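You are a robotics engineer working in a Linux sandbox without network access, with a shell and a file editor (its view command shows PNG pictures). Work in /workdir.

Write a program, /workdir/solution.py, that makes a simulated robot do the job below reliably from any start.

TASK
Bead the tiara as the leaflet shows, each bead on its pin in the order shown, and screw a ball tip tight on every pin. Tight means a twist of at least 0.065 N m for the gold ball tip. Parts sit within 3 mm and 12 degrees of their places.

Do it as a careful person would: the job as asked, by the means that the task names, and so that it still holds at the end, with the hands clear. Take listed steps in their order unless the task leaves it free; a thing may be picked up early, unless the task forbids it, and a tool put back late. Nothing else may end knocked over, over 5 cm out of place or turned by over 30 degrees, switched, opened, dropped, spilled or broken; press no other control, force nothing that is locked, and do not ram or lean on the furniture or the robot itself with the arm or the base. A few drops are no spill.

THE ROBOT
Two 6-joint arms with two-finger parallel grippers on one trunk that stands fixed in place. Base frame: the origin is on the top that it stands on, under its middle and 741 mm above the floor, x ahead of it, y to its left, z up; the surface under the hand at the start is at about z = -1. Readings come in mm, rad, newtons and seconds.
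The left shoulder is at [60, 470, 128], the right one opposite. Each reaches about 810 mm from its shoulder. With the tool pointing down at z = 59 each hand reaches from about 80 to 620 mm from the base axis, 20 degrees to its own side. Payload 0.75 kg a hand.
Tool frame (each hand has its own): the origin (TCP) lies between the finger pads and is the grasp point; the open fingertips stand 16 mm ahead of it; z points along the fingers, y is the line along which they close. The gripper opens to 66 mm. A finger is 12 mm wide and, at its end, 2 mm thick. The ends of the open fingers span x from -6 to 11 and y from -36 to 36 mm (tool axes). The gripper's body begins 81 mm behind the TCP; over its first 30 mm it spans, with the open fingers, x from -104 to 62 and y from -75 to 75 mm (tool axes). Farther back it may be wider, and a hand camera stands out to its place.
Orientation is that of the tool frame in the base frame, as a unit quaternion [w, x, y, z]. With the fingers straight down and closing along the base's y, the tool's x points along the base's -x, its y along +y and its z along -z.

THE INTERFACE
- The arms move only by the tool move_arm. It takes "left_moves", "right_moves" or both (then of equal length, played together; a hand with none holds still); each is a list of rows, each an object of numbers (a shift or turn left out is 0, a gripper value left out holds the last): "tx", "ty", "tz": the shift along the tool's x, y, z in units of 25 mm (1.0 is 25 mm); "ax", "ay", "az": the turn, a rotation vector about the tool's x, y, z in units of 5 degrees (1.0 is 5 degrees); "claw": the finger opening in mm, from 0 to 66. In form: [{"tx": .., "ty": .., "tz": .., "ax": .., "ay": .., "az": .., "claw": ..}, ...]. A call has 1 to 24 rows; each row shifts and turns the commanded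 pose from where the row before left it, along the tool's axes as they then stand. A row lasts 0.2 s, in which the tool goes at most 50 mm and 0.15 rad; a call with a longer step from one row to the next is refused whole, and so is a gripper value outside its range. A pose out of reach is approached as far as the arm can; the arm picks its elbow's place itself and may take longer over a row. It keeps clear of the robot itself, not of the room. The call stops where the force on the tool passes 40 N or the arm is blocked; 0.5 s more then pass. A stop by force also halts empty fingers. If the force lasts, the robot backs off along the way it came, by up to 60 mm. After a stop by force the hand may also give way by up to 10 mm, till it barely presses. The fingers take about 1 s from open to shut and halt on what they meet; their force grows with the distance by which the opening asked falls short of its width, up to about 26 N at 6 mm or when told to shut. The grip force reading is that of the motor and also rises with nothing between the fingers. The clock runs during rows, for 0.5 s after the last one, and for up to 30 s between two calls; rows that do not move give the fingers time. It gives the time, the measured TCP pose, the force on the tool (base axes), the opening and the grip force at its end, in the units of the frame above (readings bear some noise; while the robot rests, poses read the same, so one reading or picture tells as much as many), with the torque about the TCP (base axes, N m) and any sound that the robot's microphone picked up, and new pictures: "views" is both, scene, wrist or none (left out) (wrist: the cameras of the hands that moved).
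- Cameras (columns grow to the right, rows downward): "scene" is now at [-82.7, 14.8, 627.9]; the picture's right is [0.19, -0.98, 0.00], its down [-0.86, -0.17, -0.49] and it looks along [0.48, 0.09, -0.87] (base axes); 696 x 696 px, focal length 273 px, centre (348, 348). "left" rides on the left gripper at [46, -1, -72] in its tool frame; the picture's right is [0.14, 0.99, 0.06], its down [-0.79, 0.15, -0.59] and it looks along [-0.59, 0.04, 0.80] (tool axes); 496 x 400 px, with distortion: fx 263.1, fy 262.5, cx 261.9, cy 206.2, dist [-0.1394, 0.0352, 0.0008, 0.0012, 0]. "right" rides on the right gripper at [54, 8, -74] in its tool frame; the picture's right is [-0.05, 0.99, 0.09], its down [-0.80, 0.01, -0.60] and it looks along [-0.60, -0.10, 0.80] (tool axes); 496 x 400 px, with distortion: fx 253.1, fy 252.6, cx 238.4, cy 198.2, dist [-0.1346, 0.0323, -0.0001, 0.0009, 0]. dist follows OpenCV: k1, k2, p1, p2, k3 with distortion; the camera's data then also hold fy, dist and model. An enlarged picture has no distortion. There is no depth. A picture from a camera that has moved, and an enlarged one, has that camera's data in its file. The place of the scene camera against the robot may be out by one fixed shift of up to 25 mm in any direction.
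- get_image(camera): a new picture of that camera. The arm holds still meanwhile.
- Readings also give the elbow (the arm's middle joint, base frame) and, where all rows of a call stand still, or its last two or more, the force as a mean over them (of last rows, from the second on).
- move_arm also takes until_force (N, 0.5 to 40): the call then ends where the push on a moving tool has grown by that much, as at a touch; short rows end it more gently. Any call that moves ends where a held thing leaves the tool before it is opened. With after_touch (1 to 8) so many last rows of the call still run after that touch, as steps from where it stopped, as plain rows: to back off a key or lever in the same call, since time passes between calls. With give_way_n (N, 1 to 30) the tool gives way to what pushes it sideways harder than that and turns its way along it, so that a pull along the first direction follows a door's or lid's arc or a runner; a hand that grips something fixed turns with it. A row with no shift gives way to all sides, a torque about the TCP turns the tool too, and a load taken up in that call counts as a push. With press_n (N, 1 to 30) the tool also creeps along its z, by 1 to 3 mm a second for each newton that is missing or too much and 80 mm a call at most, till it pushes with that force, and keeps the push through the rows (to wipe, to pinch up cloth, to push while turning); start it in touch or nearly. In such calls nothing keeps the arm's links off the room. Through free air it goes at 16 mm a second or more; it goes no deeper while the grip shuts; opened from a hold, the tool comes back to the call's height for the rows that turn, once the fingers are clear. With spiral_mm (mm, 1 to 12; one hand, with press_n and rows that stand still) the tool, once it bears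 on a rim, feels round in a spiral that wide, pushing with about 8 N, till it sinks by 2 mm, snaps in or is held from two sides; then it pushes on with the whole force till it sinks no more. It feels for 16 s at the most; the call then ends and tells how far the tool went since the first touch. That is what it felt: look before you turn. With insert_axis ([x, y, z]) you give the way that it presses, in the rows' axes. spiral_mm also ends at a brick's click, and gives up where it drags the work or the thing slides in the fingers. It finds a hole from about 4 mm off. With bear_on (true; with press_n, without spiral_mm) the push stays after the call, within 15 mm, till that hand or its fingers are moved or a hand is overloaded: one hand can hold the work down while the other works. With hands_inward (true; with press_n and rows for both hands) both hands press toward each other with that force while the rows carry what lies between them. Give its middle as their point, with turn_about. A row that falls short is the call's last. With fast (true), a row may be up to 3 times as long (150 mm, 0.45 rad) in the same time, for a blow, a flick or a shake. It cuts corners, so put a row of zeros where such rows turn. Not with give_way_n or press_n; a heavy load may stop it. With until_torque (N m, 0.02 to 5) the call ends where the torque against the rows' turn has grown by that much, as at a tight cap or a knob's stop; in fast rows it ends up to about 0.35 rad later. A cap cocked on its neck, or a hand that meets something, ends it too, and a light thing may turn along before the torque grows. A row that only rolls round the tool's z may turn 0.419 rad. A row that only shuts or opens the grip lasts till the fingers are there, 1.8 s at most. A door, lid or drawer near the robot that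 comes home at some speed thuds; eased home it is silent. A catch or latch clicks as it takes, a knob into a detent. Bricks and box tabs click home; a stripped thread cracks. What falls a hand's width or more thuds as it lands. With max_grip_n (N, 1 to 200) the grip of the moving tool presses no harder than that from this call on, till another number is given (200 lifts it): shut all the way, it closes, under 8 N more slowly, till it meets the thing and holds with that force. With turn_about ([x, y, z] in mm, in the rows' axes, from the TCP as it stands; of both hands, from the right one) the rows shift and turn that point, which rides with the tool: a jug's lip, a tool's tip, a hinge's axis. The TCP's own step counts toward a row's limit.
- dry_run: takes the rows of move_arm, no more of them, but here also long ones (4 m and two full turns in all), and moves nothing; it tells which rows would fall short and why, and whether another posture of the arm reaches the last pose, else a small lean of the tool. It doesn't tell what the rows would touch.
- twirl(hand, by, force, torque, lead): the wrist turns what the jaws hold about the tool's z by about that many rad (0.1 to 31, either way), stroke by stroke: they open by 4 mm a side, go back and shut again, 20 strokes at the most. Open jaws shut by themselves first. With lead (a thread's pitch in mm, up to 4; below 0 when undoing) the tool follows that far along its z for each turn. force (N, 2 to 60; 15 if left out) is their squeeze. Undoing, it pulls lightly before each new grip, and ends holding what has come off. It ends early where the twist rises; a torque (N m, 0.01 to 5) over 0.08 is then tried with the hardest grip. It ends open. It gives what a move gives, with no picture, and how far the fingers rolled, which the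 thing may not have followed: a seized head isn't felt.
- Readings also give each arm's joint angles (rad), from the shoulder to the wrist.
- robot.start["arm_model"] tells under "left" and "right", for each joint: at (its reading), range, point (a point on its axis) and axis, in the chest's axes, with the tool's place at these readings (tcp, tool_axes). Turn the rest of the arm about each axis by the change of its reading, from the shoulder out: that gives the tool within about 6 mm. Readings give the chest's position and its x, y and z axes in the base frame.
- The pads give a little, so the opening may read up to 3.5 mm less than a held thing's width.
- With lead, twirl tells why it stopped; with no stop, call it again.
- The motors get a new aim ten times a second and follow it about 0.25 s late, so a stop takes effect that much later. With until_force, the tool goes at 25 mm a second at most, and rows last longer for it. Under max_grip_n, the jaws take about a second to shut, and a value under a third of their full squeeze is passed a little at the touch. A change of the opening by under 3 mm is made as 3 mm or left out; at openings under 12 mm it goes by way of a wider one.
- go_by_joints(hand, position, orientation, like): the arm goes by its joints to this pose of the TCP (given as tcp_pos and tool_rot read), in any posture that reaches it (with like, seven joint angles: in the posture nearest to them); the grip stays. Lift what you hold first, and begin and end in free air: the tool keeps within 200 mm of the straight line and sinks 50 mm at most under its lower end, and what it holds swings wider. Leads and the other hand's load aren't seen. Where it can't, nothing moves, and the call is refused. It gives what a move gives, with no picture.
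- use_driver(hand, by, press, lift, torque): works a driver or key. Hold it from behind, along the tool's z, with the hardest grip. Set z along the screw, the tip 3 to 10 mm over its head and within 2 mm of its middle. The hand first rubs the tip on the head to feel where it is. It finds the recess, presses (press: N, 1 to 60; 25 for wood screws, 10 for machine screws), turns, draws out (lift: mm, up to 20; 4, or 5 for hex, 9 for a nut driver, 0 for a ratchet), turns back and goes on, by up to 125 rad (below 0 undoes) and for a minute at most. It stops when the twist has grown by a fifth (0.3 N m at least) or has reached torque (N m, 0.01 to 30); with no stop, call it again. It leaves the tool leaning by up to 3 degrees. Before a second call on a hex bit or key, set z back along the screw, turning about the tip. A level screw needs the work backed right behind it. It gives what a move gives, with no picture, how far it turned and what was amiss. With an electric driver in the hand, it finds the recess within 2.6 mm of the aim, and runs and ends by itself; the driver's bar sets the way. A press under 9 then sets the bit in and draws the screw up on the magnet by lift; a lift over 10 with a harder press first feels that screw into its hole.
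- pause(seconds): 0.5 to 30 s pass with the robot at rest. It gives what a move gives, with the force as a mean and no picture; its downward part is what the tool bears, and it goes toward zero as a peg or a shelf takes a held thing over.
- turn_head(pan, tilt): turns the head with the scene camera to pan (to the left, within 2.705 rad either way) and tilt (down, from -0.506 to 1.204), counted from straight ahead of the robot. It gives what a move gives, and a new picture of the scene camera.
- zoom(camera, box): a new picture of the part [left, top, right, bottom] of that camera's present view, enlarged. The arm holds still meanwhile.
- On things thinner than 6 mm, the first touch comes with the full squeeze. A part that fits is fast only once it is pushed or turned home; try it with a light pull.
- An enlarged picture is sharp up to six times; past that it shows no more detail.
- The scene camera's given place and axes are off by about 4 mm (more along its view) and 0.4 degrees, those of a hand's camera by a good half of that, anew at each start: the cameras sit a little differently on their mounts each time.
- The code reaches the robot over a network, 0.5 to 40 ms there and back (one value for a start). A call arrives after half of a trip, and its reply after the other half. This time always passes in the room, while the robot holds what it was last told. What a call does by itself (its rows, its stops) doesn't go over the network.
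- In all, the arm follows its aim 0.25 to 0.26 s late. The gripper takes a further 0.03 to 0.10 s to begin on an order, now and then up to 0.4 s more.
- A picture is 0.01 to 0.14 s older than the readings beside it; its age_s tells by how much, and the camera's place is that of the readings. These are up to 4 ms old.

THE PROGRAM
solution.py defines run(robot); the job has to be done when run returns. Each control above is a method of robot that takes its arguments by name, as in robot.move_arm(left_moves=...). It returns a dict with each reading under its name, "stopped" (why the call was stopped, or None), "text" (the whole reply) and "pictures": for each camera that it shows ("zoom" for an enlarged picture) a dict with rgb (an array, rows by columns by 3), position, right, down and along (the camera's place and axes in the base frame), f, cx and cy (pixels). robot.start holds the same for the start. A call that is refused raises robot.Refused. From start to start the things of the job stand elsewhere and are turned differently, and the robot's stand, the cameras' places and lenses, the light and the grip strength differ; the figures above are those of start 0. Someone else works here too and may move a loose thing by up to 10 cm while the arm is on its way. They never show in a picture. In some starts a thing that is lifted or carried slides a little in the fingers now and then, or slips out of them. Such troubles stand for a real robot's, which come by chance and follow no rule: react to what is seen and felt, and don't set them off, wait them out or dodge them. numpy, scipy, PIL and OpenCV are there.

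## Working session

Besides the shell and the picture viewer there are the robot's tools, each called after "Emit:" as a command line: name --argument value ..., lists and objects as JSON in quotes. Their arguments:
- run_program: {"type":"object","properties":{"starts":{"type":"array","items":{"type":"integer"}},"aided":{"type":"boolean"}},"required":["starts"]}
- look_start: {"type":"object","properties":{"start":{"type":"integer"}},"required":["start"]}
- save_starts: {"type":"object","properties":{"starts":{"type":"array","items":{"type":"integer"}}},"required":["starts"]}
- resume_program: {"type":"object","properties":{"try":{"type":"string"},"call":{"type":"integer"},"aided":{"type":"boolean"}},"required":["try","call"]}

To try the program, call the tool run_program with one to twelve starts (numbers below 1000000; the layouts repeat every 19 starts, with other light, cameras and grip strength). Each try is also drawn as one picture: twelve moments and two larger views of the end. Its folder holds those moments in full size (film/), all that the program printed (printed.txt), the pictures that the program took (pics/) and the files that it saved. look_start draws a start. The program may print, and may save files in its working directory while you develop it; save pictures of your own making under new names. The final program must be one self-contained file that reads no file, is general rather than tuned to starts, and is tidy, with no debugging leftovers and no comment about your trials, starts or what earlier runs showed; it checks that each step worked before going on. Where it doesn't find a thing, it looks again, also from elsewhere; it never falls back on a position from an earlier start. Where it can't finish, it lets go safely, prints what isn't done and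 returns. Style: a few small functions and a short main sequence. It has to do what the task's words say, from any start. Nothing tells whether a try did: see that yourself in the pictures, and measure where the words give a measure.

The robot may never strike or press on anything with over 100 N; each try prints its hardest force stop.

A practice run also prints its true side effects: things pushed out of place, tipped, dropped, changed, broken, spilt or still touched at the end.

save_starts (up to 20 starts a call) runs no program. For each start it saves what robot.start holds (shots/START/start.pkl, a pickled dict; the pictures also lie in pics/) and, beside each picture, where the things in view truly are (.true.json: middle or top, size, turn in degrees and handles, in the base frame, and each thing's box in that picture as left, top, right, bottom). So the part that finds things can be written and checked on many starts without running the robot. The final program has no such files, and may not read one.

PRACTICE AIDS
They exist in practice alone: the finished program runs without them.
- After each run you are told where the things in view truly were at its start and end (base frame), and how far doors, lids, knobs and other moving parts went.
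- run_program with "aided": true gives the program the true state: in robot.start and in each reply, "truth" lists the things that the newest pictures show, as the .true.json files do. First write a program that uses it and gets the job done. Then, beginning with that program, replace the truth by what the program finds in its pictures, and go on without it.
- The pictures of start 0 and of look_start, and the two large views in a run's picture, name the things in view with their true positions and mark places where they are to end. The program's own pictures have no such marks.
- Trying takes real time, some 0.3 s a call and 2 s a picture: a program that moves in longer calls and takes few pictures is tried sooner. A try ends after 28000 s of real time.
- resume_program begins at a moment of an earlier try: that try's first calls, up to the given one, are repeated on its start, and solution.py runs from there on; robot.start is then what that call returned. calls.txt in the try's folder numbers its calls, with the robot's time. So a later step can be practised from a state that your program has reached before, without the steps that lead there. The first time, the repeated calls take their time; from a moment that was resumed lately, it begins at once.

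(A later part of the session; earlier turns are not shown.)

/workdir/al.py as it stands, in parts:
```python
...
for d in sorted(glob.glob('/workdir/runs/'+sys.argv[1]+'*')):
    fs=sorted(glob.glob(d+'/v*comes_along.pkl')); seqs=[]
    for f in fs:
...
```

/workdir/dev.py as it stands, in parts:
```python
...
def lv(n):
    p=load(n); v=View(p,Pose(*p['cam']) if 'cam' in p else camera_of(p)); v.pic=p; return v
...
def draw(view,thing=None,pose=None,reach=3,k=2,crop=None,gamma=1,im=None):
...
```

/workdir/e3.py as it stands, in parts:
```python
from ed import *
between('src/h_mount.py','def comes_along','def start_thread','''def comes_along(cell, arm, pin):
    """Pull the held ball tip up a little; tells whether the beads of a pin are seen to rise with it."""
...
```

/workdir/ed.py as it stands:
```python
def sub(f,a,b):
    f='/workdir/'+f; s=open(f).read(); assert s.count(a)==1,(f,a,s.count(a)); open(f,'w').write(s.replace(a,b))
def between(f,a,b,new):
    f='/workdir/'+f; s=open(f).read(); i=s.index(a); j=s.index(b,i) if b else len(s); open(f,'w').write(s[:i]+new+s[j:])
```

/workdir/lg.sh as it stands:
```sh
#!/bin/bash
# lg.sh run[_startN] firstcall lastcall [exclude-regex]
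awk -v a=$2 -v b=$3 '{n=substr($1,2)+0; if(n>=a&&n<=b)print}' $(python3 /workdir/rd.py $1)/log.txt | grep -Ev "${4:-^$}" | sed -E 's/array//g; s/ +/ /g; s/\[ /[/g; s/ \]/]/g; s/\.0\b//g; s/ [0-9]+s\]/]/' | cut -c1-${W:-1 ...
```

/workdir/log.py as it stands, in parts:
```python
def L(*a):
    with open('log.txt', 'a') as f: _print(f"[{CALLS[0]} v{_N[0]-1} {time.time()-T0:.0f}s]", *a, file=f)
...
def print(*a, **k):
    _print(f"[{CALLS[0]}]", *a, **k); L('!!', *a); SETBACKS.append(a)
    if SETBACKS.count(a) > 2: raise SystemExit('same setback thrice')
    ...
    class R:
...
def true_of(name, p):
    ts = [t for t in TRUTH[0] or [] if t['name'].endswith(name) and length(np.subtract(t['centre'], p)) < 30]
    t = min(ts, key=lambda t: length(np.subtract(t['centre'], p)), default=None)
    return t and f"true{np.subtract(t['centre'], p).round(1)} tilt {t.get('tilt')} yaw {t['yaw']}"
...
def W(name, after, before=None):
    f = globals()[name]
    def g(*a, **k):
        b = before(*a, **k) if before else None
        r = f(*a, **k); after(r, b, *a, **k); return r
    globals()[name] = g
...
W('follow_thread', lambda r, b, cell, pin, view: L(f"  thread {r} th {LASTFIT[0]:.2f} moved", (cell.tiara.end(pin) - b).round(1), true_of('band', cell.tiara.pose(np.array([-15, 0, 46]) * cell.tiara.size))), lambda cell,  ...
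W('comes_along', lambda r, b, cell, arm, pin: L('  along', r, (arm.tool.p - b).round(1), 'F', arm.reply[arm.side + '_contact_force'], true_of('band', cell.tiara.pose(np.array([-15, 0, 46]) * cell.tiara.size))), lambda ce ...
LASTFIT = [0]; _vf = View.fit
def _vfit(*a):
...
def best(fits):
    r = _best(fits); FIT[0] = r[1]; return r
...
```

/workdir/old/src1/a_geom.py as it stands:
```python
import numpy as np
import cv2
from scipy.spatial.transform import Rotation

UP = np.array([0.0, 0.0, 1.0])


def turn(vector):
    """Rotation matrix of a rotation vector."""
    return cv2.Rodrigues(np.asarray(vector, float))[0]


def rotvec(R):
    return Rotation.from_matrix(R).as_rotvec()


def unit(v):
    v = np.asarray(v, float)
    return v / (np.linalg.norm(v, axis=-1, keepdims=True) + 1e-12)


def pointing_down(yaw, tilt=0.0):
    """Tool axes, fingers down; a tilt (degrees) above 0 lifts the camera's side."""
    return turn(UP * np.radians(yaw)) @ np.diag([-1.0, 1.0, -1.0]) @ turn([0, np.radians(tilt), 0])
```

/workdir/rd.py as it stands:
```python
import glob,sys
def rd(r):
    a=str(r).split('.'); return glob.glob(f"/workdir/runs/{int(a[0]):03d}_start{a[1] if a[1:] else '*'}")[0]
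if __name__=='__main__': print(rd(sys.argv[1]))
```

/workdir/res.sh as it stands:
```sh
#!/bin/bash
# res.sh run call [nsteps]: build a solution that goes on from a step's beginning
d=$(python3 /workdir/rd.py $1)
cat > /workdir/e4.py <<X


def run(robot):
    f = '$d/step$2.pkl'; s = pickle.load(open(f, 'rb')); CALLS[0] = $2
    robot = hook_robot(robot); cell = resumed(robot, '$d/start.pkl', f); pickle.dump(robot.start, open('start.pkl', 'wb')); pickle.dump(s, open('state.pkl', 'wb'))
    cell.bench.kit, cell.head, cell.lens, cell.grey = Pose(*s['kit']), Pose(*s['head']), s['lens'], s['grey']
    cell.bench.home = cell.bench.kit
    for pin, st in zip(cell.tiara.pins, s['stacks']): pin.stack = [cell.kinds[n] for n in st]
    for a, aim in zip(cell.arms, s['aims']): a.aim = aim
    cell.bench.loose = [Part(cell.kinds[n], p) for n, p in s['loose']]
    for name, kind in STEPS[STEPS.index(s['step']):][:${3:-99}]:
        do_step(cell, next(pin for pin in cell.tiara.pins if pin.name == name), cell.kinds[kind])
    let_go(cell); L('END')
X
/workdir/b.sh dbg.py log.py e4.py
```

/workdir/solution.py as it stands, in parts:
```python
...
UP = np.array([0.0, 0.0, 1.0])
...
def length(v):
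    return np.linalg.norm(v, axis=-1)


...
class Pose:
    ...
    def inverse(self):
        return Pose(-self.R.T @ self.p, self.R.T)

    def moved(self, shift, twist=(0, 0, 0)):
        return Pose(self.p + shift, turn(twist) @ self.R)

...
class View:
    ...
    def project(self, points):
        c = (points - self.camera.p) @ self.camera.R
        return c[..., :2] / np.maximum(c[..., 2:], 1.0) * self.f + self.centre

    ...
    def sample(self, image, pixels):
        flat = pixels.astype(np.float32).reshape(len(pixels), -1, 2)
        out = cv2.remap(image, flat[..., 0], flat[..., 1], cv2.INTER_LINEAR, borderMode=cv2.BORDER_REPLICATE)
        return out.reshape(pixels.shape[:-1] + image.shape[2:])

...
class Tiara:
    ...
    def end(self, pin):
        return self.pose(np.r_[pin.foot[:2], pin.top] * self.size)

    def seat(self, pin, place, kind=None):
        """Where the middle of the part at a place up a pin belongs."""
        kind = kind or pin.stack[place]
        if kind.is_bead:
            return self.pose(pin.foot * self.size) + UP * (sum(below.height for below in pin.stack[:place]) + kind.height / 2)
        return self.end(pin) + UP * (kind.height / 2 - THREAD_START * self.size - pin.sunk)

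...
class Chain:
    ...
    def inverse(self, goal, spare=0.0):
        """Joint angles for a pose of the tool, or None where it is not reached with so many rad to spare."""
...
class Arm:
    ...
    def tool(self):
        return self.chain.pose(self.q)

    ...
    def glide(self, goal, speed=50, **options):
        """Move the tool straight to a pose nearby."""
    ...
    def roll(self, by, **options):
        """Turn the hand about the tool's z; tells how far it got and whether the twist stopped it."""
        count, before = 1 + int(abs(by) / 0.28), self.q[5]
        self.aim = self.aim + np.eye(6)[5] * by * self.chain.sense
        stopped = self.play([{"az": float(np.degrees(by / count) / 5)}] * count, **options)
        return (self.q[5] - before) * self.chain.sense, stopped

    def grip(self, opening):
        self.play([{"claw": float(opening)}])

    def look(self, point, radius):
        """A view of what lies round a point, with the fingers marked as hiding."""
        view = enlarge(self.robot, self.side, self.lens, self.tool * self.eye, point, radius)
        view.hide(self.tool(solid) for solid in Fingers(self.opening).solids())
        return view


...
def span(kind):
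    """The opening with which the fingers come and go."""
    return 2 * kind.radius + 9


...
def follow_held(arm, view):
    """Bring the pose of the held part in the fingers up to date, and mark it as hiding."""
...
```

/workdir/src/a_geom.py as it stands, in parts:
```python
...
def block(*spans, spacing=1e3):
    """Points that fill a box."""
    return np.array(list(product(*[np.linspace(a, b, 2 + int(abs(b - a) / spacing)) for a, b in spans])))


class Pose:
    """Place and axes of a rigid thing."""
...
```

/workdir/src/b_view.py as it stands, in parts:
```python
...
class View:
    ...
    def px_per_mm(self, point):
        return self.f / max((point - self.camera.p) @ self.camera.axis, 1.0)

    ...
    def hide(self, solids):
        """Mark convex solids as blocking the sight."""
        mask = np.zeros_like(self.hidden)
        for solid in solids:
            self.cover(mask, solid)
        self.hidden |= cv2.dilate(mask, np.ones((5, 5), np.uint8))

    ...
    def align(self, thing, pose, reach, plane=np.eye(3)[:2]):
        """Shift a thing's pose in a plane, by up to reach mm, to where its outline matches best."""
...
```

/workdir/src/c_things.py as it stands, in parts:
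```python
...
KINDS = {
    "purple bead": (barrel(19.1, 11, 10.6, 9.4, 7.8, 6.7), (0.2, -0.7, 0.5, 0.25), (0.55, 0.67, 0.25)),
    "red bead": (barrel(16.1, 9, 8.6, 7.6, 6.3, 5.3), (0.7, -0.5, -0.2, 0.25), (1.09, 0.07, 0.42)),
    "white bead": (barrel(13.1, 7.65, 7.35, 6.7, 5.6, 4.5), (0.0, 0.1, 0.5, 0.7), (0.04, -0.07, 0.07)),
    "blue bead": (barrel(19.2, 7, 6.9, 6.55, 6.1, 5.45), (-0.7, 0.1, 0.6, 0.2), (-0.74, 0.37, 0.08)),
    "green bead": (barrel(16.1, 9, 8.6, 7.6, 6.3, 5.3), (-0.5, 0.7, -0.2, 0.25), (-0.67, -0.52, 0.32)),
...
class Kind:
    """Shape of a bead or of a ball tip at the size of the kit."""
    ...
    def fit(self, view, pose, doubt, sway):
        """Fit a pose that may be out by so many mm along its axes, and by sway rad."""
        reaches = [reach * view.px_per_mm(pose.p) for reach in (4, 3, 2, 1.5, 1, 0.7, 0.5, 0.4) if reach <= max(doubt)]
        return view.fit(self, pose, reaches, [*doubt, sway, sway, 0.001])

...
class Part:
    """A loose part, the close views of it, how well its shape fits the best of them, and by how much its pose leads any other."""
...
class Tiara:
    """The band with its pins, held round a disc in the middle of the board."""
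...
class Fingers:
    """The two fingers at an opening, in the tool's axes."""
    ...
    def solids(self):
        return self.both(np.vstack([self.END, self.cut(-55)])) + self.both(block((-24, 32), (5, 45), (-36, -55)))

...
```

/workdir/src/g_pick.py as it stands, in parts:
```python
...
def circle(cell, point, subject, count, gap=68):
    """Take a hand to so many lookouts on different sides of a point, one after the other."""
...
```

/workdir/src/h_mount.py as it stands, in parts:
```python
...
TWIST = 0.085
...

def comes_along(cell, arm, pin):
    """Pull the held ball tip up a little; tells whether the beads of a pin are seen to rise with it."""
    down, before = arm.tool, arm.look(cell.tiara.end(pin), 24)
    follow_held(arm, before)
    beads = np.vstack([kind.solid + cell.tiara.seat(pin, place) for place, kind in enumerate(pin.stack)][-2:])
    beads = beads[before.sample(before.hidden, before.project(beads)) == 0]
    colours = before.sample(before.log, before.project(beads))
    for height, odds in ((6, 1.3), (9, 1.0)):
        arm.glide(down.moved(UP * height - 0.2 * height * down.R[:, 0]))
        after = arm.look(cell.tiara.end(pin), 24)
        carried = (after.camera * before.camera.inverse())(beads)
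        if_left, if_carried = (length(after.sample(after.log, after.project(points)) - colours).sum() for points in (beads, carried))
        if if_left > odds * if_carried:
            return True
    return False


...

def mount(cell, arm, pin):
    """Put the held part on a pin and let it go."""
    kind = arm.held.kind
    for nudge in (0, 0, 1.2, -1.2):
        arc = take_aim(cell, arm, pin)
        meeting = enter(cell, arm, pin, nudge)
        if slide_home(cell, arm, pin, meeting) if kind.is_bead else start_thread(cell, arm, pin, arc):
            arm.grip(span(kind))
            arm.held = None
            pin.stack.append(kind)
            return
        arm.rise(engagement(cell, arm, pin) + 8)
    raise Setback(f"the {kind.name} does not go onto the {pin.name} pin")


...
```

```bash
cd /workdir && cat ed.py; cp -r src old/src8; grep -h "start True\|start False" runs/03[3-6]*/log.txt | sed -E 's/.*off //; s/[][]//g' | python3 -c "
import sys,numpy as np
a=np.loadtxt(sys.stdin); print(len(a),np.percentile(a,[0,2,10,50,90,98,100],axis=0).round(1).T)"; grep -h "along True" runs/03[3-6]*/log.txt | sed -E 's/.*along True //; s/ +/ /g' | head -30
```

```text
def sub(f,a,b):
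    f='/workdir/'+f; s=open(f).read(); assert s.count(a)==1,(f,a,s.count(a)); open(f,'w').write(s.replace(a,b))
def between(f,a,b,new):
    f='/workdir/'+f; s=open(f).read(); i=s.index(a); j=s.index(b,i) if b else len(s); open(f,'w').write(s[:i]+new+s[j:])
94 [[-1.1 -0.9 -0.6  0.   0.6  1.   1. ]
 [-1.1 -0.9 -0.7 -0.1  0.5  0.7  1.1]
 [-1.8 -1.5 -0.9  0.4  1.2  2.5  6.7]]
[-0.1 -0.5 3.3] F [1.0, -0.9, -3.7] true[ 6.8 -0.5 -0.3] tilt 0 yaw -86.0
[-0.4 1.1 6.9] F [1.1, 4.0, -2.2] true[6. 0.9 3.7] tilt 0 yaw -89.0
[-0.4 0.4 4.1] F [0.3, 1.2, -3.2] true[5.3 0.7 0.7] tilt 1 yaw -87.0
[0.7 0. 4.6] F [-0.1, -1.8, -4.1] true[ 6.3 -0.4 0.7] tilt 0 yaw -86.0
[-0.6 0.9 4.2] F [0.9, -1.1, -2.6] true[5.5 1.1 1.7] tilt 0 yaw -89.0
[-0.2 1. 3.4] F [0.7, -1.4, -4.0] true[-2.1 -3.6 2.8] tilt 0 yaw -98.0
[0.9 1.1 5.1] F [1.7, 1.5, -3.4] true[ 0.3 -3.3 3.8] tilt 1 yaw -97.0
[0.5 1.7 8.9] F [-0.4, 0.4, -3.6] true[ 0.6 -0.6 3.8] tilt 5 yaw -98.0
[ 0.4 -0.3 7.2] F [0.1, -3.3, -6.0] true[-1.9 -3.2 4.8] tilt 3 yaw -99.0
[ 0.3 -0.2 4.8] F [1.1, 0.6, -3.4] true[ 0.3 -2.3 3.8] tilt 1 yaw -96.0
[-1.1 -0.8 4.1] F [0.6, 1.3, -2.5] true[-3.3 1.3 0.9] tilt 0 yaw -92.0
[-0.2 -0.1 3.7] F [0.2, 0.2, -3.7] true[-2.9 0. -0.1] tilt 0 yaw -94.0
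[-0.6 0.7 2.2] F [1.7, 2.2, -4.3] true[-1.7 1.8 -2.1] tilt 1 yaw -95.0
[1.2 0. 3. ] F [0.0, -0.4, -4.2] true[-1.1 1.8 -0.1] tilt 0 yaw -93.0
[0.2 0.1 4.1] F [0.1, -0.1, -4.5] true[0.9 0.7 3.2] tilt 1 yaw -85.0
[0.5 0.8 5.3] F [-2.1, -5.1, -1.6] true[0.5 2.9 3.2] tilt 2 yaw -86.0
[-1.6 4.1 11.8] F [-0.5, -0.1, -3.1] true[-1.5 4.6 6.2] tilt 6 yaw -84.0
[-0.3 0.1 3.8] F [1.9, -4.1, -5.9] true[-1.8 -0.2 3.2] tilt 3 yaw -83.0
[2.9 1. 4.7] F [0.6, 0.3, -4.7] true[0.3 1.6 2.2] tilt 2 yaw -88.0
[-0.6 0.1 2.7] F [-0.2, -0.6, -3.4] true[1. 0.1 1.6] tilt 0 yaw -81.0
[-0.5 1. 3.1] F [-2.3, -8.0, -2.3] true[1.2 0.8 1.6] tilt 1 yaw -87.0
[-2.4 0.5 1.8] F [0.2, 4.1, -5.6] true[ 0.5 -0.9 0.6] tilt 1 yaw -83.0
[ 0.5 -0.7 4.4] F [0.7, -2.7, -2.6] true[ 2.1 -3.2 1.6] tilt 1 yaw -81.0
[ 1.3 -0.2 4. ] F [0.1, 0.5, -3.8] true[ 2.2 -1.8 2.6] tilt 1 yaw -83.0
[-1.1 -0. 1.7] F [0.4, -1.8, -4.8] true[-6.6 -4.2 1.4] tilt 0 yaw -95.0
[-0.1 0.3 4.1] F [-0.4, -0.2, -3.8] true[-2.9 -2.1 2.4] tilt 1 yaw -92.0
[-1.4 1.1 3.9] F [1.3, 3.9, -5.5] true[-2.4 -2.1 1.4] tilt 2 yaw -94.0
[-0.1 0.1 3.5] F [-0.3, 0.3, -4.3] true[-1.9 -3.8 1.4] tilt 2 yaw -94.0
[ 0.1 -0.3 3.1] F [0.3, -0.6, -4.2] true[-2.5 -2.2 2.4] tilt 0 yaw -90.0
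[ 0. -0.2 6.5] F [2.2, -2.4, -2.6] true[4.5 2.9 4.5] tilt 0 yaw -96.0
```

```bash
cd /workdir && python3 - <<'E'
from ed import *
between('src/h_mount.py','def comes_along','def mount(','''def comes_off(cell, arm, pin):
    """Pull the held ball tip up a little; tells whether the beads of its pin are clearly seen to stay behind."""
    before = arm.look(cell.tiara.end(pin), 24)
    follow_held(arm, before)
    beads = np.vstack([kind.solid + cell.tiara.seat(pin, place) for place, kind in enumerate(pin.stack)][-2:])
    beads = beads[before.sample(before.hidden, before.project(beads)) == 0]
    colours = before.sample(before.log, before.project(beads))
    arm.glide(arm.tool.moved(UP * 6 - 1.2 * arm.tool.R[:, 0]))
    after = arm.look(cell.tiara.end(pin), 24)
    carried = (after.camera * before.camera.inverse())(beads)
    if_left, if_carried = (length(after.sample(after.log, after.project(points)) - colours).sum() for points in (beads, carried))
    return if_left < 0.6 * if_carried


def start_thread(cell, arm, pin, arc):
    """Give a ball tip its first turn; let it go if the thread has taken, else turn it back. Tells whether it has taken."""
    stroke, _ = arm.roll(min(arc, 1.3), until_torque=TWIST)
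    down = arm.tool
    taken = not comes_off(cell, arm, pin)
    arm.glide(down, touching=True)
    if taken:
        arm.grip(span(arm.held.kind))
    arm.roll(-stroke)
    return taken


''')
sub('log.py',"W('comes_along', lambda r, b, cell, arm, pin: L('  along', r,","W('comes_off', lambda r, b, cell, arm, pin: L('  comes off', r,")
sub('al.py',"v*comes_along.pkl","v*comes_*.pkl")
E
./res.sh 36.43 564 1
cat >> solution.py <<'E'

_st = start_thread; _cnt = [0]
def start_thread(cell, arm, pin, arc):
    _cnt[0] += 1
    return _st(cell, arm, pin, 0.01 if _cnt[0] == 1 else arc)
_en = enter
def enter(cell, arm, pin, nudge):
    return _en(cell, arm, pin, 3.0 if _cnt[0] == 1 else 0)
E
```

```text
1606 solution.py
```

Emit:
resume_program --try "036_start43" --call 564 --aided true

```text
start 43: the program ran to its end; ended at 957 s after 61 calls; force stops 0; side effects: none; picture: runs/037_start43/film.png
truly, at the start (base frame, mm): large purple bead middle [352.0, -242.0, 16.0], turned -153.0 degrees; white bead middle [170.0, 36.0, 1.0], turned -155.0 degrees; red bead middle [281.0, -195.0, 15.0], turned -60.0 degrees; long blue bead middle [211.0, -92.0, 13.0], turned 152.0 degrees; red bead middle [326.0, 313.0, 15.0], turned -124.0 degrees; white bead middle [203.0, -18.0, 13.0], turned 77.0 degrees; red bead middle [142.0, 145.0, 3.0], turned 24.0 degrees; white bead middle [371.0, 298.0, 13.0], turned 49.0 degrees; long blue bead middle [341.0, -82.0, 13.0], turned -126.0 degrees; long blue bead middle [375.0, 241.0, 13.0], turned 135.0 degrees; gold ball tip middle [237.0, 211.0, 14.0], turned -129.0 degrees; gold ball tip middle [425.0, -216.0, 14.0], turned -105.0 degrees; gold ball tip middle [188.0, -54.0, 2.0], turned -78.0 degrees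; gold ball tip middle [181.0, 141.0, 14.0], turned -27.0 degrees; gold ball tip middle [267.0, -62.0, 14.0], turned 150.0 degrees; yellow bead middle [332.0, -205.0, 13.0], turned -83.0 degrees
truly, at the end (base frame, mm): large purple bead middle [270.0, 45.0, 37.0], turned 32.0 degrees; red bead middle [287.0, 6.0, 35.0], turned -14.0 degrees; long blue bead middle [271.0, 45.0, 88.0], turned -42.0 degrees; red bead middle [279.0, 87.0, 35.0], turned 178.0 degrees; white bead middle [287.0, 6.0, 50.0], turned 124.0 degrees; red bead middle [270.0, 45.0, 69.0], turned 131.0 degrees; white bead middle [279.0, 87.0, 50.0], turned -31.0 degrees; long blue bead middle [324.0, -16.0, 36.0], turned 8.0 degrees; long blue bead middle [308.0, 118.0, 36.0], turned 54.0 degrees; gold ball tip middle [279.0, 87.0, 66.0], turned -101.0 degrees; gold ball tip middle [413.0, -117.0, 14.0], turned -107.0 degrees; gold ball tip middle [324.0, -17.0, 55.0], turned -169.0 degrees; gold ball tip middle [309.0, 118.0, 55.0], turned -173.0 degrees; gold ball tip middle [288.0, 6.0, 66.0], turned -50.0 degrees; green bead middle [206.0, 291.0, 15.0], turned -83.0 degrees; yellow bead middle [331.0, -203.0, 13.0], turned -83.0 degrees
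```

```bash
cd /workdir && W=170 ./lg.sh 37.43 576 720; python3 al.py 037
```

```text
[576 v2] take True (([0.4, -0. , 7.]), 13.9, 32.6)
[579 v3] held 1.05 [-0. 0.1 7.4] moved [-0.5 0.1 0.3] lean 0 az 141 true[-2. 1.1 -1.8] tilt 1 yaw 138
[579 v3] bead 0.74 moved [-4.6 -2. 0.]
[579 v3] thread True th 0.88 moved [0.1 0.6 0.] true[-4.6 -0.1 -2.6] tilt 0 yaw -86
[584 v3] enter 0 misses [0.4 0.3 -1.5] [-0.4 -0.7 -0.4] [-0.1 -0.9 2.8] F [-1.2, 1.9, 7.5]
[585 v3] stroke 0/1 drift [-0. -0.2 -0.1] w 13.7 F [-0.7, 0.4, 9.9] T 0.07
[586 v4] held 1.04 [-0.4 0.1 7.3] moved [-0.4 0.1 -0.] lean 0 az -139 true[-1.7 0.7 -2.] tilt 0 yaw 140
[588 v5] comes off False [-0.5 0.1 5.7] F [-1, -1.6, -2] true[-4.6 -0.1 -2.6] tilt 0 yaw -86
[591 v5] start True off [-0.1 -0.5 0.3]
[593 v6] top (([0.2, 0.1, 0.]), 'in tool', ([-1.6, 0.1, 7.3])) 0.76 true[-1.9 1. -1.8] tilt 0 yaw 142
[597 v6] stroke 269/270 drift [-0.2 -2. 0.5] w 13.7 F [-0.9, -1.5, 0.7] T 0.05
[600 v7] top (([1. , 0.1, 0.]), 'in tool', ([0.2, 1.1, 9.6])) 0.76 true[-1.1 0.9 -1.2] tilt 0 yaw -121
[603 v7] stroke 269/270 drift [-2.2 -0.8 0.3] w 13.4 F [-0.6, -0.3, 0.2] T 0.06
[606 v8] top (([-1.1, 1.4, 0.]), 'in tool', ([0.1, 0.2, 10.7])) 0.76 true[-3.1 1.8 -1.6] tilt 0 yaw -25
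[610 v8] stroke 269/270 drift [-2.2 -0.8 -0.7] w 13.4 F [0.4, -2.6, -0.6] T 0.03
[613 v9] top (([-0.1, 0.6, -0.]), 'in tool', ([1.4, -0.6, 9.5])) 0.75 true[-2. 1.4 -2.] tilt 0 yaw 66
[615 v9] stroke 237/270 STOP drift [-4.6 -3.3 -0.3] w 13.4 F [-1.4, 0.2, 0.1] T -0.15
[618 v10] top (([-3.2, -0.3, -0.]), 'in tool', ([-0.3, 0.5, 9.5])) 0.76 true[-5.9 0.8 -1.8] tilt 0 yaw -171
[622 v10] stroke 19/270 STOP drift [1.3 1.2 -0.3] w 13.6 F [-1.2, 1.3, -0.7] T -0.11
[625 v10] END
037_start43 lo 0.9/3.0
```

```bash
cd /workdir && cat > t1.py <<'E'
from col import *
ims=[]
for run,n in (('37.43',4),('36.43',134)):
    d=rd(run); f=lambda n: glob.glob(f'{d}/v{n:03d}_*.pkl')[0][:-4]
    b,a=lv(f(n)),lv(f(n+1)); p=b.pic; T=p['tiara']; t=Tiara(); t.pose=Pose(T[0],T[1]); t.size=T[2]; K={n:Kind(n,T[2]) for n in KINDS}
    for pin,st in zip(t.pins,T[3]): pin.stack=[K[n] for n in st]
    pin=min(t.pins,key=lambda q:length(t.end(q)-p['point'])); tool=Pose(*p['tool'])
    b.hide(tool(x) for x in Fingers(p['opening']).solids())
    h=a.pic['held']; b.hide([(tool*Pose(h[1],h[2]))(K[h[0]].solid*1.05)])
    beads=np.vstack([k.solid+t.seat(pin,i) for i,k in enumerate(pin.stack)][-2:]); beads=beads[b.sample(b.hidden,b.project(beads))==0]
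    car=(a.camera*b.camera.inverse())(beads)
    for v,x in ((b,beads),(a,beads),(a,car)):
        im=draw(v,k=1,gamma=.7)
        for q in v.project(x): cv2.circle(im,tuple(int(round(z)) for z in q),1,(0,0,255),-1)
        ims.append(im)
cv2.imwrite('pics/a.png',np.vstack([np.hstack(ims[:3]),np.hstack(ims[3:])]))
E
python3 t1.py
```

```text
(no output)
```

View /workdir/pics/a.png

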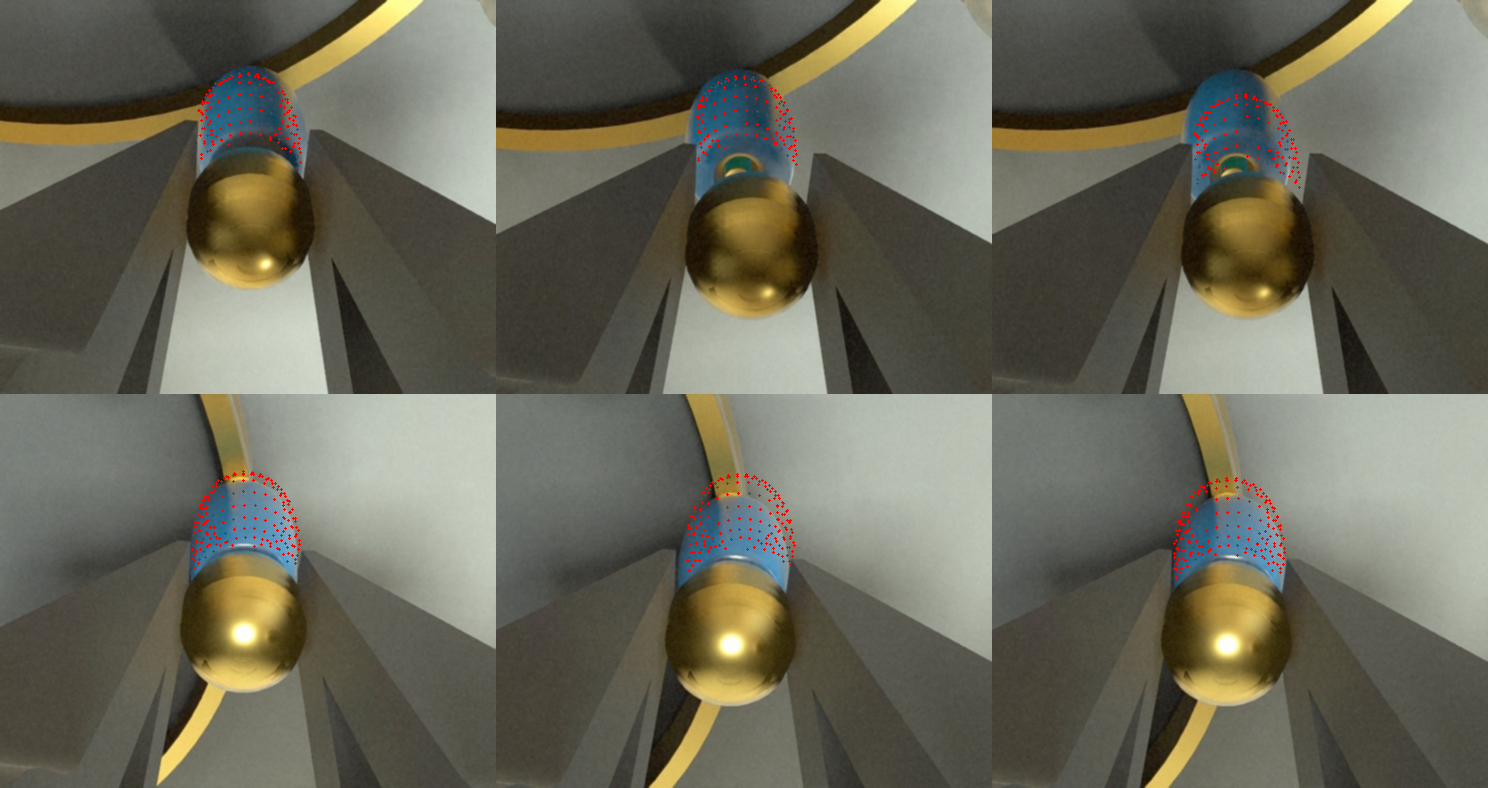

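```bash
cd /workdir && cat > al.py <<'E'
from rd import rd
from col import *
def seqs_of(d):
    seqs=[]
    for f in sorted(glob.glob(d+'/v*comes_*.pkl')+glob.glob(d+'/v*_gap*.pkl')):
        n=int(os.path.basename(f)[1:4])
        if seqs and seqs[-1][-1][0]==n-1: seqs[-1].append((n,f))
        else: seqs.append([(n,f)])
    return seqs
class A: pass
def gap(v,arm,t,pin):
    p=v.pic; arm.tool=Pose(*p['tool']); arm.opening=p['opening']; v.hide(arm.tool(x) for x in Fingers(p['opening']).solids())
    follow_held(arm,v); tip=arm.tool(arm.held.pose.p); kind=pin.stack[-1]
    start=Pose(tip-UP*(t.seat(pin,len(pin.stack),arm.held.kind)-t.seat(pin,len(pin.stack)-1))[2])
    pose,share=best(kind.fit(v,s,[2,2,2],0.02) for s in (start, v.align(kind,start,6,v.camera.R.T[:2])))
    return (v.project(tip)-v.project(pose.p))/v.px_per_mm(tip),share
for d in sorted(glob.glob('/workdir/runs/'+sys.argv[1]+'*')):
    out=[]
    for s in seqs_of(d):
        b=lv(s[0][1][:-4]); p=b.pic; T=p['tiara']; t=Tiara(); t.pose=Pose(T[0],T[1]); t.size=T[2]; K={n:Kind(n,T[2]) for n in KINDS}
        for pin,st in zip(t.pins,T[3]): pin.stack=[K[n] for n in st]
        pin=min(t.pins,key=lambda q:length(t.end(q)-p['point'])); arm=A(); h=p['held']; arm.held=Part(K[h[0]],h[1]); arm.held.pose=Pose(h[1],h[2])
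        g0,s0=gap(b,arm,t,pin)
        for n,f in s[1:2]:
            g,s1=gap(lv(f[:-4]),arm,t,pin)
            out.append(f"{pin.name[0]}{pin.name.split()[-1][0]} {length(g0):.1f} {length(g)-length(g0):+.1f} ({min(s0,s1):.1f})")
    print(os.path.basename(d),' | '.join(out))
E
python3 al.py '03[3-7]'
```

```text
033_start13 li 7.5 +0.0 (0.8) | ri 7.5 -0.1 (0.9) | ro 8.6 +0.5 (0.9) | lo 8.9 -0.0 (0.9) | cc 9.0 +0.0 (0.7)
034_start40 li 7.3 -0.0 (0.7) | ri 8.4 +0.4 (0.7) | ro 9.1 +0.4 (0.9) | lo 8.0 -0.6 (0.8) | cc 8.9 -0.4 (0.8)
034_start55 li 8.9 +0.1 (0.7) | ri 8.8 +0.0 (0.8) | ro 9.8 +0.4 (0.9) | lo 9.6 -0.1 (0.9)
034_start56 
035_start38 li 8.4 +0.1 (0.8) | ri 8.6 +0.5 (0.9) | ro 9.1 +1.6 (0.8) | lo 9.6 -1.2 (0.9) | cc 8.6 +1.0 (0.9)
035_start39 li 7.0 +0.0 (0.8) | ri 7.2 +0.1 (0.9) | ro 8.6 +0.5 (0.7) | lo 8.3 -0.2 (0.9) | cc 7.4 +0.3 (0.9)
035_start41 li 8.8 +0.1 (0.8) | ri 8.1 +0.3 (0.9) | ro 9.0 +1.0 (0.9) | lo 9.6 -0.5 (0.9) | cc 9.4 +0.0 (0.8)
035_start42 li 7.8 -0.0 (0.7) | ri 7.2 +0.0 (0.8) | ro 8.4 +1.4 (0.8) | lo 8.6 -0.7 (0.9) | cc 8.1 -0.0 (0.8)
035_start44 li 8.1 -0.0 (0.9) | ri 7.5 +0.3 (0.8) | ro 7.9 +0.7 (1.0) | lo 9.0 -0.5 (0.9) | cc 8.5 +0.2 (0.9)
035_start75 
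036_start43 li 8.5 -0.0 (0.7) | ri 8.7 +0.2 (0.8) | ro 9.6 +1.2 (0.8) | lo 9.0 -1.0 (0.8) | lo 7.2 -0.6 (0.7)
036_start46 li 7.4 +0.1 (0.8) | ri 8.4 -0.1 (0.9) | ro 9.2 +0.6 (0.8) | lo 8.2 -0.1 (0.9) | cc 9.3 +0.1 (0.8)
036_start47 li 7.5 -0.0 (0.8) | ri 8.1 +0.5 (0.9) | ro 10.1 +0.9 (0.8) | lo 8.1 +0.0 (0.8) | cc 9.2 -0.0 (0.9)
036_start48 li 7.7 +0.0 (0.9) | ri 7.4 +0.2 (0.9) | ro 7.2 +0.6 (0.7) | lo 7.9 +0.2 (1.0) | cc 8.3 +0.0 (0.9)
036_start49 li 8.1 +0.0 (0.8) | ri 8.5 +0.4 (0.7) | ro 8.8 +0.7 (0.7) | lo 8.7 -0.4 (0.9) | cc 9.2 -0.3 (0.8)
036_start50 li 7.4 +0.1 (0.8) | ri 7.6 -0.3 (0.7) | ro 7.2 +0.6 (0.8) | lo 9.1 -0.3 (0.9) | cc 8.1 +0.1 (0.8)
036_start52 li 8.2 +0.1 (0.8) | ri 8.0 +0.4 (0.8) | ro 8.8 +0.9 (0.7) | lo 8.3 -0.1 (0.8) | cc 8.9 -0.5 (0.9)
036_start53 li 7.9 +0.0 (0.8) | ri 7.2 +0.0 (0.9) | ro 9.0 +0.9 (0.9) | lo 8.7 +0.0 (0.9) | cc 8.2 -0.0 (0.9)
036_start54 li 8.0 +0.1 (0.8) | ri 7.5 +0.0 (0.9) | ro 7.9 +0.8 (0.8) | lo 8.7 -0.1 (0.9) | cc 7.9 -0.1 (0.9)
036_start74 li 8.8 +0.0 (0.7) | ri 8.7 +0.2 (0.9) | ro 9.6 +0.3 (0.9) | lo 9.1 -0.4 (0.9) | cc 8.6 -0.1 (0.9)
036_start94 li 7.4 +0.0 (0.9) | ri 7.9 +0.1 (0.9) | ro 8.6 +0.5 (0.9) | lo 8.0 +0.1 (0.9) | cc 8.6 +0.0 (0.9)
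037_start43 lo 9.9 +2.3 (0.7)
```

```bash
cd /workdir && python3 - <<'E'
from ed import *
sub('al.py',"""({min(s0,s1):.1f})")""","""({res:.2f})")""")
sub('al.py',"""            g,s1=gap(lv(f[:-4]),arm,t,pin)
""","""            a=lv(f[:-4]); tool=Pose(*p['tool']); k=arm.held.kind
            joint=held0+block((4.5,4.5),(-3,3),(k.height/2-3,k.height/2+6),spacing=0.5)
            col=b.sample(b.log,b.project(tool(joint))); sh=block((-1.2,1.2),(-1.2,1.2),(0,0),spacing=0.2)
            res=length(a.sample(a.log,a.project(Pose(*a.pic['tool'])(joint+sh[:,None])))-col).mean(1).min()/length(col-col.mean(0)).mean()
            g,s1=gap(a,arm,t,pin)
""")
sub('al.py',"g0,s0=gap(b,arm,t,pin)","g0,s0=gap(b,arm,t,pin); held0=arm.held.pose.p")
E
grep -A8 "def block" src/a_geom.py; python3 al.py '03[5-7]'
```

```text
def block(*spans, spacing=1e3):
    """Points that fill a box."""
    return np.array(list(product(*[np.linspace(a, b, 2 + int(abs(b - a) / spacing)) for a, b in spans])))


class Pose:
    """Place and axes of a rigid thing."""

    def __init__(self, p, R=np.eye(3)):
035_start38 li 8.4 +0.1 (0.41) | ri 8.6 +0.5 (0.39) | ro 9.1 +1.6 (0.47) | lo 9.6 -1.2 (0.16) | cc 8.6 +1.0 (0.34)
035_start39 li 7.0 +0.0 (0.20) | ri 7.2 +0.1 (0.33) | ro 8.6 +0.5 (0.16) | lo 8.3 -0.2 (0.19) | cc 7.4 +0.3 (0.20)
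035_start41 li 8.8 +0.1 (0.18) | ri 8.1 +0.3 (0.59) | ro 9.0 +1.0 (0.46) | lo 9.6 -0.5 (0.18) | cc 9.4 +0.0 (0.09)
035_start42 li 7.8 -0.0 (0.26) | ri 7.2 +0.0 (1.07) | ro 8.4 +1.4 (0.68) | lo 8.6 -0.7 (0.31) | cc 8.1 -0.0 (0.19)
035_start44 li 8.1 -0.0 (0.30) | ri 7.5 +0.3 (0.57) | ro 7.9 +0.7 (0.44) | lo 9.0 -0.5 (0.26) | cc 8.5 +0.2 (0.28)
035_start75 
036_start43 li 8.5 -0.0 (0.12) | ri 8.7 +0.2 (0.17) | ro 9.6 +1.2 (0.52) | lo 9.0 -1.0 (0.39) | lo 7.2 -0.6 (0.45)
036_start46 li 7.4 +0.1 (0.15) | ri 8.4 -0.1 (0.45) | ro 9.2 +0.6 (0.29) | lo 8.2 -0.1 (0.14) | cc 9.3 +0.1 (0.14)
036_start47 li 7.5 -0.0 (0.15) | ri 8.1 +0.5 (0.43) | ro 10.1 +0.9 (0.54) | lo 8.1 +0.0 (0.23) | cc 9.2 -0.0 (0.35)
036_start48 li 7.7 +0.0 (0.28) | ri 7.4 +0.2 (0.48) | ro 7.2 +0.6 (0.34) | lo 7.9 +0.2 (0.43) | cc 8.3 +0.0 (0.11)
036_start49 li 8.1 +0.0 (0.29) | ri 8.5 +0.4 (0.46) | ro 8.8 +0.7 (0.24) | lo 8.7 -0.4 (0.19) | cc 9.2 -0.3 (0.10)
036_start50 li 7.4 +0.1 (0.14) | ri 7.6 -0.3 (0.24) | ro 7.2 +0.6 (0.19) | lo 9.1 -0.3 (0.23) | cc 8.1 +0.1 (0.10)
036_start52 li 8.2 +0.1 (0.20) | ri 8.0 +0.4 (0.39) | ro 8.8 +0.9 (0.47) | lo 8.3 -0.1 (0.09) | cc 8.9 -0.5 (0.57)
036_start53 li 7.9 +0.0 (0.14) | ri 7.2 +0.0 (0.29) | ro 9.0 +0.9 (0.34) | lo 8.7 +0.0 (0.17) | cc 8.2 -0.0 (0.26)
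036_start54 li 8.0 +0.1 (0.29) | ri 7.5 +0.0 (0.39) | ro 7.9 +0.8 (0.32) | lo 8.7 -0.1 (0.13) | cc 7.9 -0.1 (0.41)
036_start74 li 8.8 +0.0 (0.30) | ri 8.7 +0.2 (0.15) | ro 9.6 +0.3 (0.24) | lo 9.1 -0.4 (0.38) | cc 8.6 -0.1 (0.10)
036_start94 li 7.4 +0.0 (0.13) | ri 7.9 +0.1 (0.29) | ro 8.6 +0.5 (0.23) | lo 8.0 +0.1 (0.15) | cc 8.6 +0.0 (0.39)
037_start43 lo 9.9 +2.3 (1.19)
```

```bash
cd /workdir && python3 - <<'E'
from ed import *
between('src/h_mount.py','def comes_off','def mount(','''def sight_gap(cell, arm, pin):
    """How far apart the middles of the held ball tip and of the bead under it look, in mm."""
    tiara, bead, view = cell.tiara, pin.stack[-1], arm.look(cell.tiara.end(pin), 24)
    follow_held(arm, view)
    tip = arm.tool(arm.held.pose.p)
    near = Pose(tip - tiara.seat(pin, len(pin.stack), arm.held.kind) + tiara.seat(pin, len(pin.stack) - 1))
    pose, _ = best(bead.fit(view, start, [2] * 3, 0.02) for start in (near, view.align(bead, near, 6, view.camera.R.T[:2])))
    return length(view.project(tip) - view.project(pose.p)) / view.px_per_mm(tip)


def start_thread(cell, arm, pin, arc):
    """Give a ball tip its first turn and a light pull; let it go if it stays on, else turn it back. Tells which it was."""
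    stroke, _ = arm.roll(min(arc, 1.3), until_torque=TWIST)
    down, gap = arm.tool, sight_gap(cell, arm, pin)
    arm.glide(down.moved(UP * 6 - 1.2 * down.R[:, 0]))
    stays_on = sight_gap(cell, arm, pin) < gap + 1.9
    arm.glide(down, touching=True)
    if stays_on:
        arm.grip(span(arm.held.kind))
    arm.roll(-stroke)
    return stays_on


''')
between('log.py',"W('comes_off'","LASTFIT = [0]","W('sight_gap', lambda r, b, cell, arm, pin: L(f'  gap {r:.1f}', arm.tool.p.round(1), 'F', arm.reply[arm.side + '_contact_force'], true_of('band', cell.tiara.pose(np.array([-15, 0, 46]) * cell.tiara.size))))\n")
E
./res.sh 36.43 564 1
cat >> solution.py <<'E'

_st = start_thread; _cnt = [0]
def start_thread(cell, arm, pin, arc):
    _cnt[0] += 1
    return _st(cell, arm, pin, 0.01 if _cnt[0] == 1 else arc)
_en = enter
def enter(cell, arm, pin, nudge):
    return _en(cell, arm, pin, 3.0 if _cnt[0] == 1 else 0)
_sg = sight_gap; _g = [0]
def sight_gap(*a):
    _g[0] += 1
    return _sg(*a) + 5 * (_g[0] == 6)
E
```

```text
1603 solution.py
```

Emit:
resume_program --try "036_start43" --call 564 --aided true

```text
start 43: the program ran to its end; ended at 1076 s after 145 calls; force stops 0; side effects: none; picture: runs/038_start43/film.png
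truly, at the start (base frame, mm): large purple bead middle [352.0, -242.0, 16.0], turned -153.0 degrees; white bead middle [170.0, 36.0, 1.0], turned -155.0 degrees; red bead middle [281.0, -195.0, 15.0], turned -60.0 degrees; long blue bead middle [211.0, -92.0, 13.0], turned 152.0 degrees; red bead middle [326.0, 313.0, 15.0], turned -124.0 degrees; white bead middle [203.0, -18.0, 13.0], turned 77.0 degrees; red bead middle [142.0, 145.0, 3.0], turned 24.0 degrees; white bead middle [371.0, 298.0, 13.0], turned 49.0 degrees; long blue bead middle [341.0, -82.0, 13.0], turned -126.0 degrees; long blue bead middle [375.0, 241.0, 13.0], turned 135.0 degrees; gold ball tip middle [237.0, 211.0, 14.0], turned -129.0 degrees; gold ball tip middle [425.0, -216.0, 14.0], turned -105.0 degrees; gold ball tip middle [188.0, -54.0, 2.0], turned -78.0 degrees; gold ball tip middle [181.0, 141.0, 14.0], turned -27.0 degrees; gold ball tip middle [267.0, -62.0, 14.0], turned 150.0 degrees; yellow bead middle [332.0, -205.0, 13.0], turned -83.0 degrees
truly, at the end (base frame, mm): large purple bead middle [272.0, 42.0, 37.0], turned 12.0 degrees; white bead middle [272.0, 42.0, 54.0], turned -88.0 degrees; red bead middle [288.0, 3.0, 35.0], turned -14.0 degrees; long blue bead middle [272.0, 42.0, 88.0], turned -106.0 degrees; red bead middle [280.0, 84.0, 35.0], turned 179.0 degrees; white bead middle [289.0, 3.0, 50.0], turned 125.0 degrees; red bead middle [272.0, 42.0, 69.0], turned 96.0 degrees; white bead middle [280.0, 85.0, 50.0], turned -30.0 degrees; long blue bead middle [325.0, -19.0, 36.0], turned 8.0 degrees; long blue bead middle [309.0, 116.0, 36.0], turned 43.0 degrees; gold ball tip middle [279.0, 85.0, 66.0], turned -101.0 degrees; gold ball tip middle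 [414.0, -120.0, 14.0], turned -107.0 degrees; gold ball tip middle [325.0, -19.0, 55.0], turned -169.0 degrees; gold ball tip middle [309.0, 115.0, 55.0], turned -151.0 degrees; gold ball tip middle [289.0, 3.0, 66.0], turned -49.0 degrees; green bead middle [207.0, 288.0, 15.0], turned -83.0 degrees
[607] ball tip for the left outer pin: the ball tip is not seen on the left outer pin
```

```bash
cd /workdir && W=170 ./lg.sh 38.43 576 720
```

```text
[576 v2] take True (([-0. , -0. , 7.8]), 14, 33.3)
[579 v3] held 1.05 [-0.5 0.1 8.2] moved [-0.4 0.1 0.4] lean 0 az -25 true[-2.6 1.6 -2.1] tilt 0 yaw 138
[579 v3] bead 0.75 moved [-4.5 -1.8 0.]
[579 v3] thread True th 0.86 moved [0.1 0.5 0.] true[-4.6 -0.3 -2.6] tilt 0 yaw -86
[584 v3] enter 0 misses [-0.1 0.6 -0.7] [0.7 -0.4 -0.4] [0.5 -1. 3.3] F [-0.3, 1.8, 12]
[585 v3] stroke 0/1 drift [0. 0. -0.2] w 13.9 F [-0.5, 1.7, 11.9] T 0.01
[586 v4] held 0.96 [-0.7 0.1 8.5] moved [-0.3 0.1 0.2] lean 0 az 133 true[-2.6 0.6 -2.1] tilt 0 yaw 140
[586 v4] gap 9.4 [313.7 113.8 67.6] F [-0.5, 1.7, 11.9] true[-4.6 -0.3 -2.6] tilt 0 yaw -86
[588 v5] held 1.02 [-0.8 0. 8.7] moved [-0.1 -0.1 0.3] lean 0 az 94 true[-1.9 1.5 -1.6] tilt 1 yaw 140
[588 v5] gap 11.4 [313. 113.8 72.4] F [0.7, -0.6, -2.6] true[-4.6 -0.3 -2.6] tilt 0 yaw -86
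[590 v5] start False off [0.5 -0.7 0.2]
[593 v6] held 0.82 [-1.3 0.1 8.6] moved [-0.5 0.1 -0.2] lean 0 az -94 true[-2.4 1.1 -1.6] tilt 4 yaw 145
[593 v6] bead 0.72 moved [0.9 0.4 0.]
[593 v6] thread True th 0.82 moved [0.2 0.2 0.] true[-4.5 -0.6 -2.6] tilt 0 yaw -86
[598 v6] enter 3 misses [0.9 -0.1 1.3] [-0.2 0.2 0.1] [0.4 -0. 4.4] F [-0.2, 0.9, 11.5]
[599 v6] stroke 74/74 drift [0.9 -1.5 -0.] w 12.9 F [-0.4, 1.3, 9.6] T 0
[600 v7] held 0.71 [-1.3 0.1 5.] moved [-0. -0.1 -3.5] lean 13 az -170 true[-1. 1.6 -4.2] tilt 1 yaw 86
[600 v7] gap 14 [315.7 116. 69.2] F [-0.4, 1.3, 9.6] true[-4.5 0.4 -2.6] tilt 0 yaw -86
[602 v8] held 0.93 [-1.5 0.1 5.2] moved [-0.1 0. 0.2] lean 13 az -171 true[-2. 1.3 -3.4] tilt 2 yaw 86
[602 v8] gap 9 [316.5 117.3 74.6] F [1.2, -0.8, -2.2] true[-4.5 -0.6 -2.6] tilt 0 yaw -86
[605 v8] start True off [0.5 3.1 5.2]
[607 v9] top None 0.26 None
[607 v9] !! ball tip for the left outer pin: the ball tip is not seen on the left outer pin
[616 v16] survey [('yell', 335, -207, 17), ('ball', 418, -120, 16), ('ball', 462, 158, 4), ('gree', 207, 287, 18)]
[618 v17] top None 0.16 None
[620 v18] top None 0.21 None
[622 v19] learn ball 0.83 [463.7 155.3 2.1] lean 0 az 0 lead 0.53 true[-4.7 1.7 -0.1] tilt 0 yaw 74
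[624 v20] learn ball 0.86 [461.5 156.3 5.5] lean 0 az 0 lead 1.14 true[-2.5 0.7 -3.5] tilt 0 yaw 74
[624 v20] plan left tilt 12 phi 12 open 24 stage 
[627 v21] learn ball 0.77 [461.4 156. 5.7] lean 0 az 0 lead 1.02 true[-2.4 1. -3.7] tilt 0 yaw 74
[631 v21] take True (([2.9, 0. , 9.4]), 13.7, 33.4)
[634 v22] held 1.17 [3.1 0.1 9.4] moved [0.3 0.1 0.] lean 0 az -155 true[-3.3 0.5 -3.3] tilt 1 yaw -91
[638 v22] set down [348.8 20. 29.1] lean 0 az -59
[640 v23] learn ball 0.81 [349.1 18.2 29.2] lean 0 az 0 lead 0.53 true[-3.1 1.8 -1.2] tilt 0 yaw -90
[642 v24] learn ball 0.82 [349.1 19.6 30.6] lean 0 az 0 lead 1.02 true[-3.1 0.4 -2.6] tilt 0 yaw -90
[642 v24] plan left tilt 0 phi 0 open 24 direct 
[644 v25] learn ball 0.90 [349.1 19.4 30.7] lean 0 az 0 lead 1.69 true[-3.1 0.6 -2.7] tilt 0 yaw -90
[648 v25] take True (([1.7, 0. , 9.3]), 13.7, 33)
[651 v26] held 1.08 [1.5 0.1 10.] moved [-0.2 0.1 0.7] lean 0 az -3 true[-2.5 1.2 -1.7] tilt 1 yaw 150
[651 v26] bead 0.75 moved [-0.7 -0.3 0.]
[651 v26] thread True th 0.85 moved [0.7 0.4 0.] true[-4.5 -0.6 -2.6] tilt 0 yaw -86
[656 v26] enter 0 misses [1.1 -0.3 0.6] [0.2 -0.8 1.9] [0.3 0.2 2.7] F [-0.9, 1, 12.7]
[657 v26] stroke 74/74 drift [2.3 -1.5 -0.1] w 13.4 F [2.5, -3.1, 5.8] T 0.06
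[658 v27] held 1.08 [2.1 0.2 10.6] moved [0.5 0.1 0.7] lean 1 az 138 true[-3. 0.4 -1.1] tilt 0 yaw 82
[658 v27] gap 9.8 [316.9 116. 68.8] F [2.5, -3.1, 5.8] true[-3.5 0.4 -2.6] tilt 0 yaw -86
[660 v28] held 1.07 [2.1 0.3 10.7] moved [0.1 0.1 0.] lean 1 az 141 true[-2.6 1. -1.1] tilt 1 yaw 82
[660 v28] gap 9.5 [316.6 115.4 71.8] F [1.9, -4.3, -3.9] true[-4.5 -0.6 0.4] tilt 1 yaw -86
[662 v28] start False off [0.1 -0.4 -0.5]
[665 v29] held 1.02 [2.2 0.1 10.6] moved [0. -0.2 -0.1] lean 0 az 38 true[-1.7 0.4 -0.9] tilt 1 yaw 156
[665 v29] bead 0.75 moved [-0.3 -1.3 0.]
[665 v29] thread True th 0.82 moved [0.4 0.4 0.] true[-2.9 0.2 -2.6] tilt 0 yaw -85
[670 v29] enter 0 misses [-0.3 -1.6 0.5] [0. -0. 0.9] [-0. -0.5 1.9] F [-1.1, 3.2, 6.7]
[671 v29] stroke 74/74 drift [1.6 -1.2 0.1] w 13.4 F [2.4, -2.6, 3.6] T 0
[672 v30] held 1.15 [2.1 0.3 10.4] moved [-0.1 0.2 -0.2] lean 1 az 133 true[-2.8 1. -1.4] tilt 1 yaw 83
[672 v30] gap 9.2 [315.9 115.4 68.9] F [2.4, -2.6, 3.6] true[-3.9 0.2 -1.6] tilt 1 yaw -85
[674 v31] held 0.98 [2. 0.3 10.5] moved [-0.1 0.1 0.1] lean 0 az 96 true[-2.4 1.1 -1.6] tilt 2 yaw 83
[674 v31] gap 8.4 [314.4 114.2 72.1] F [1.6, -2.4, -4.8] true[-5.9 -0.8 0.4] tilt 2 yaw -85
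[677 v31] start True off [-0.2 -0.4 -0.4]
[679 v32] top (([-0.3, 0.3, -0.]), 'in tool', ([0.3, 3.3, 13.3])) 0.73 true[-2.2 1. -1.8] tilt 0 yaw 83
[682 v32] stroke 269/270 drift [-0.9 -1.4 -0.1] w 13.9 F [-0.3, 0.6, 0] T 0.01
[685 v33] top (([0.5, -0.6, -0.]), 'in tool', ([0.1, -0.3, 10.1])) 0.72 true[-1.9 0.7 -2.2] tilt 0 yaw 173
[688 v33] stroke 269/270 drift [-1.6 -0.7 -0.4] w 13.9 F [1.1, -3, 0.5] T 0
[691 v34] top (([-0.2, 0.8, -0.]), 'in tool', ([2. , 0.6, 10.7])) 0.73 true[-2.4 1.3 -1.6] tilt 0 yaw -97
[694 v34] stroke 269/270 drift [-1.2 -2. -0.6] w 13.9 F [-1.3, 1.5, 1] T 0.04
[697 v35] top (([-0.2, -0.3, -0.]), 'in tool', ([0.9, -0.6, 8.5])) 0.73 true[-2.3 0.5 -2.] tilt 0 yaw -6
[699 v35] stroke 150/270 STOP drift [-1.2 -2.1 0.1] w 13.9 F [-0.9, 0.5, -2.1] T -0.05
[702 v36] top (([-1.6, -0.3, -0.]), 'in tool', ([-0.6, 1.2, 8.7])) 0.74 true[-4.1 0.7 -1.8] tilt 0 yaw -139
[706 v36] stroke 39/270 STOP drift [0. -0.5 -0.] w 13.4 F [-1.1, 0.4, -1.2] T -0.13
[709 v36] END
```

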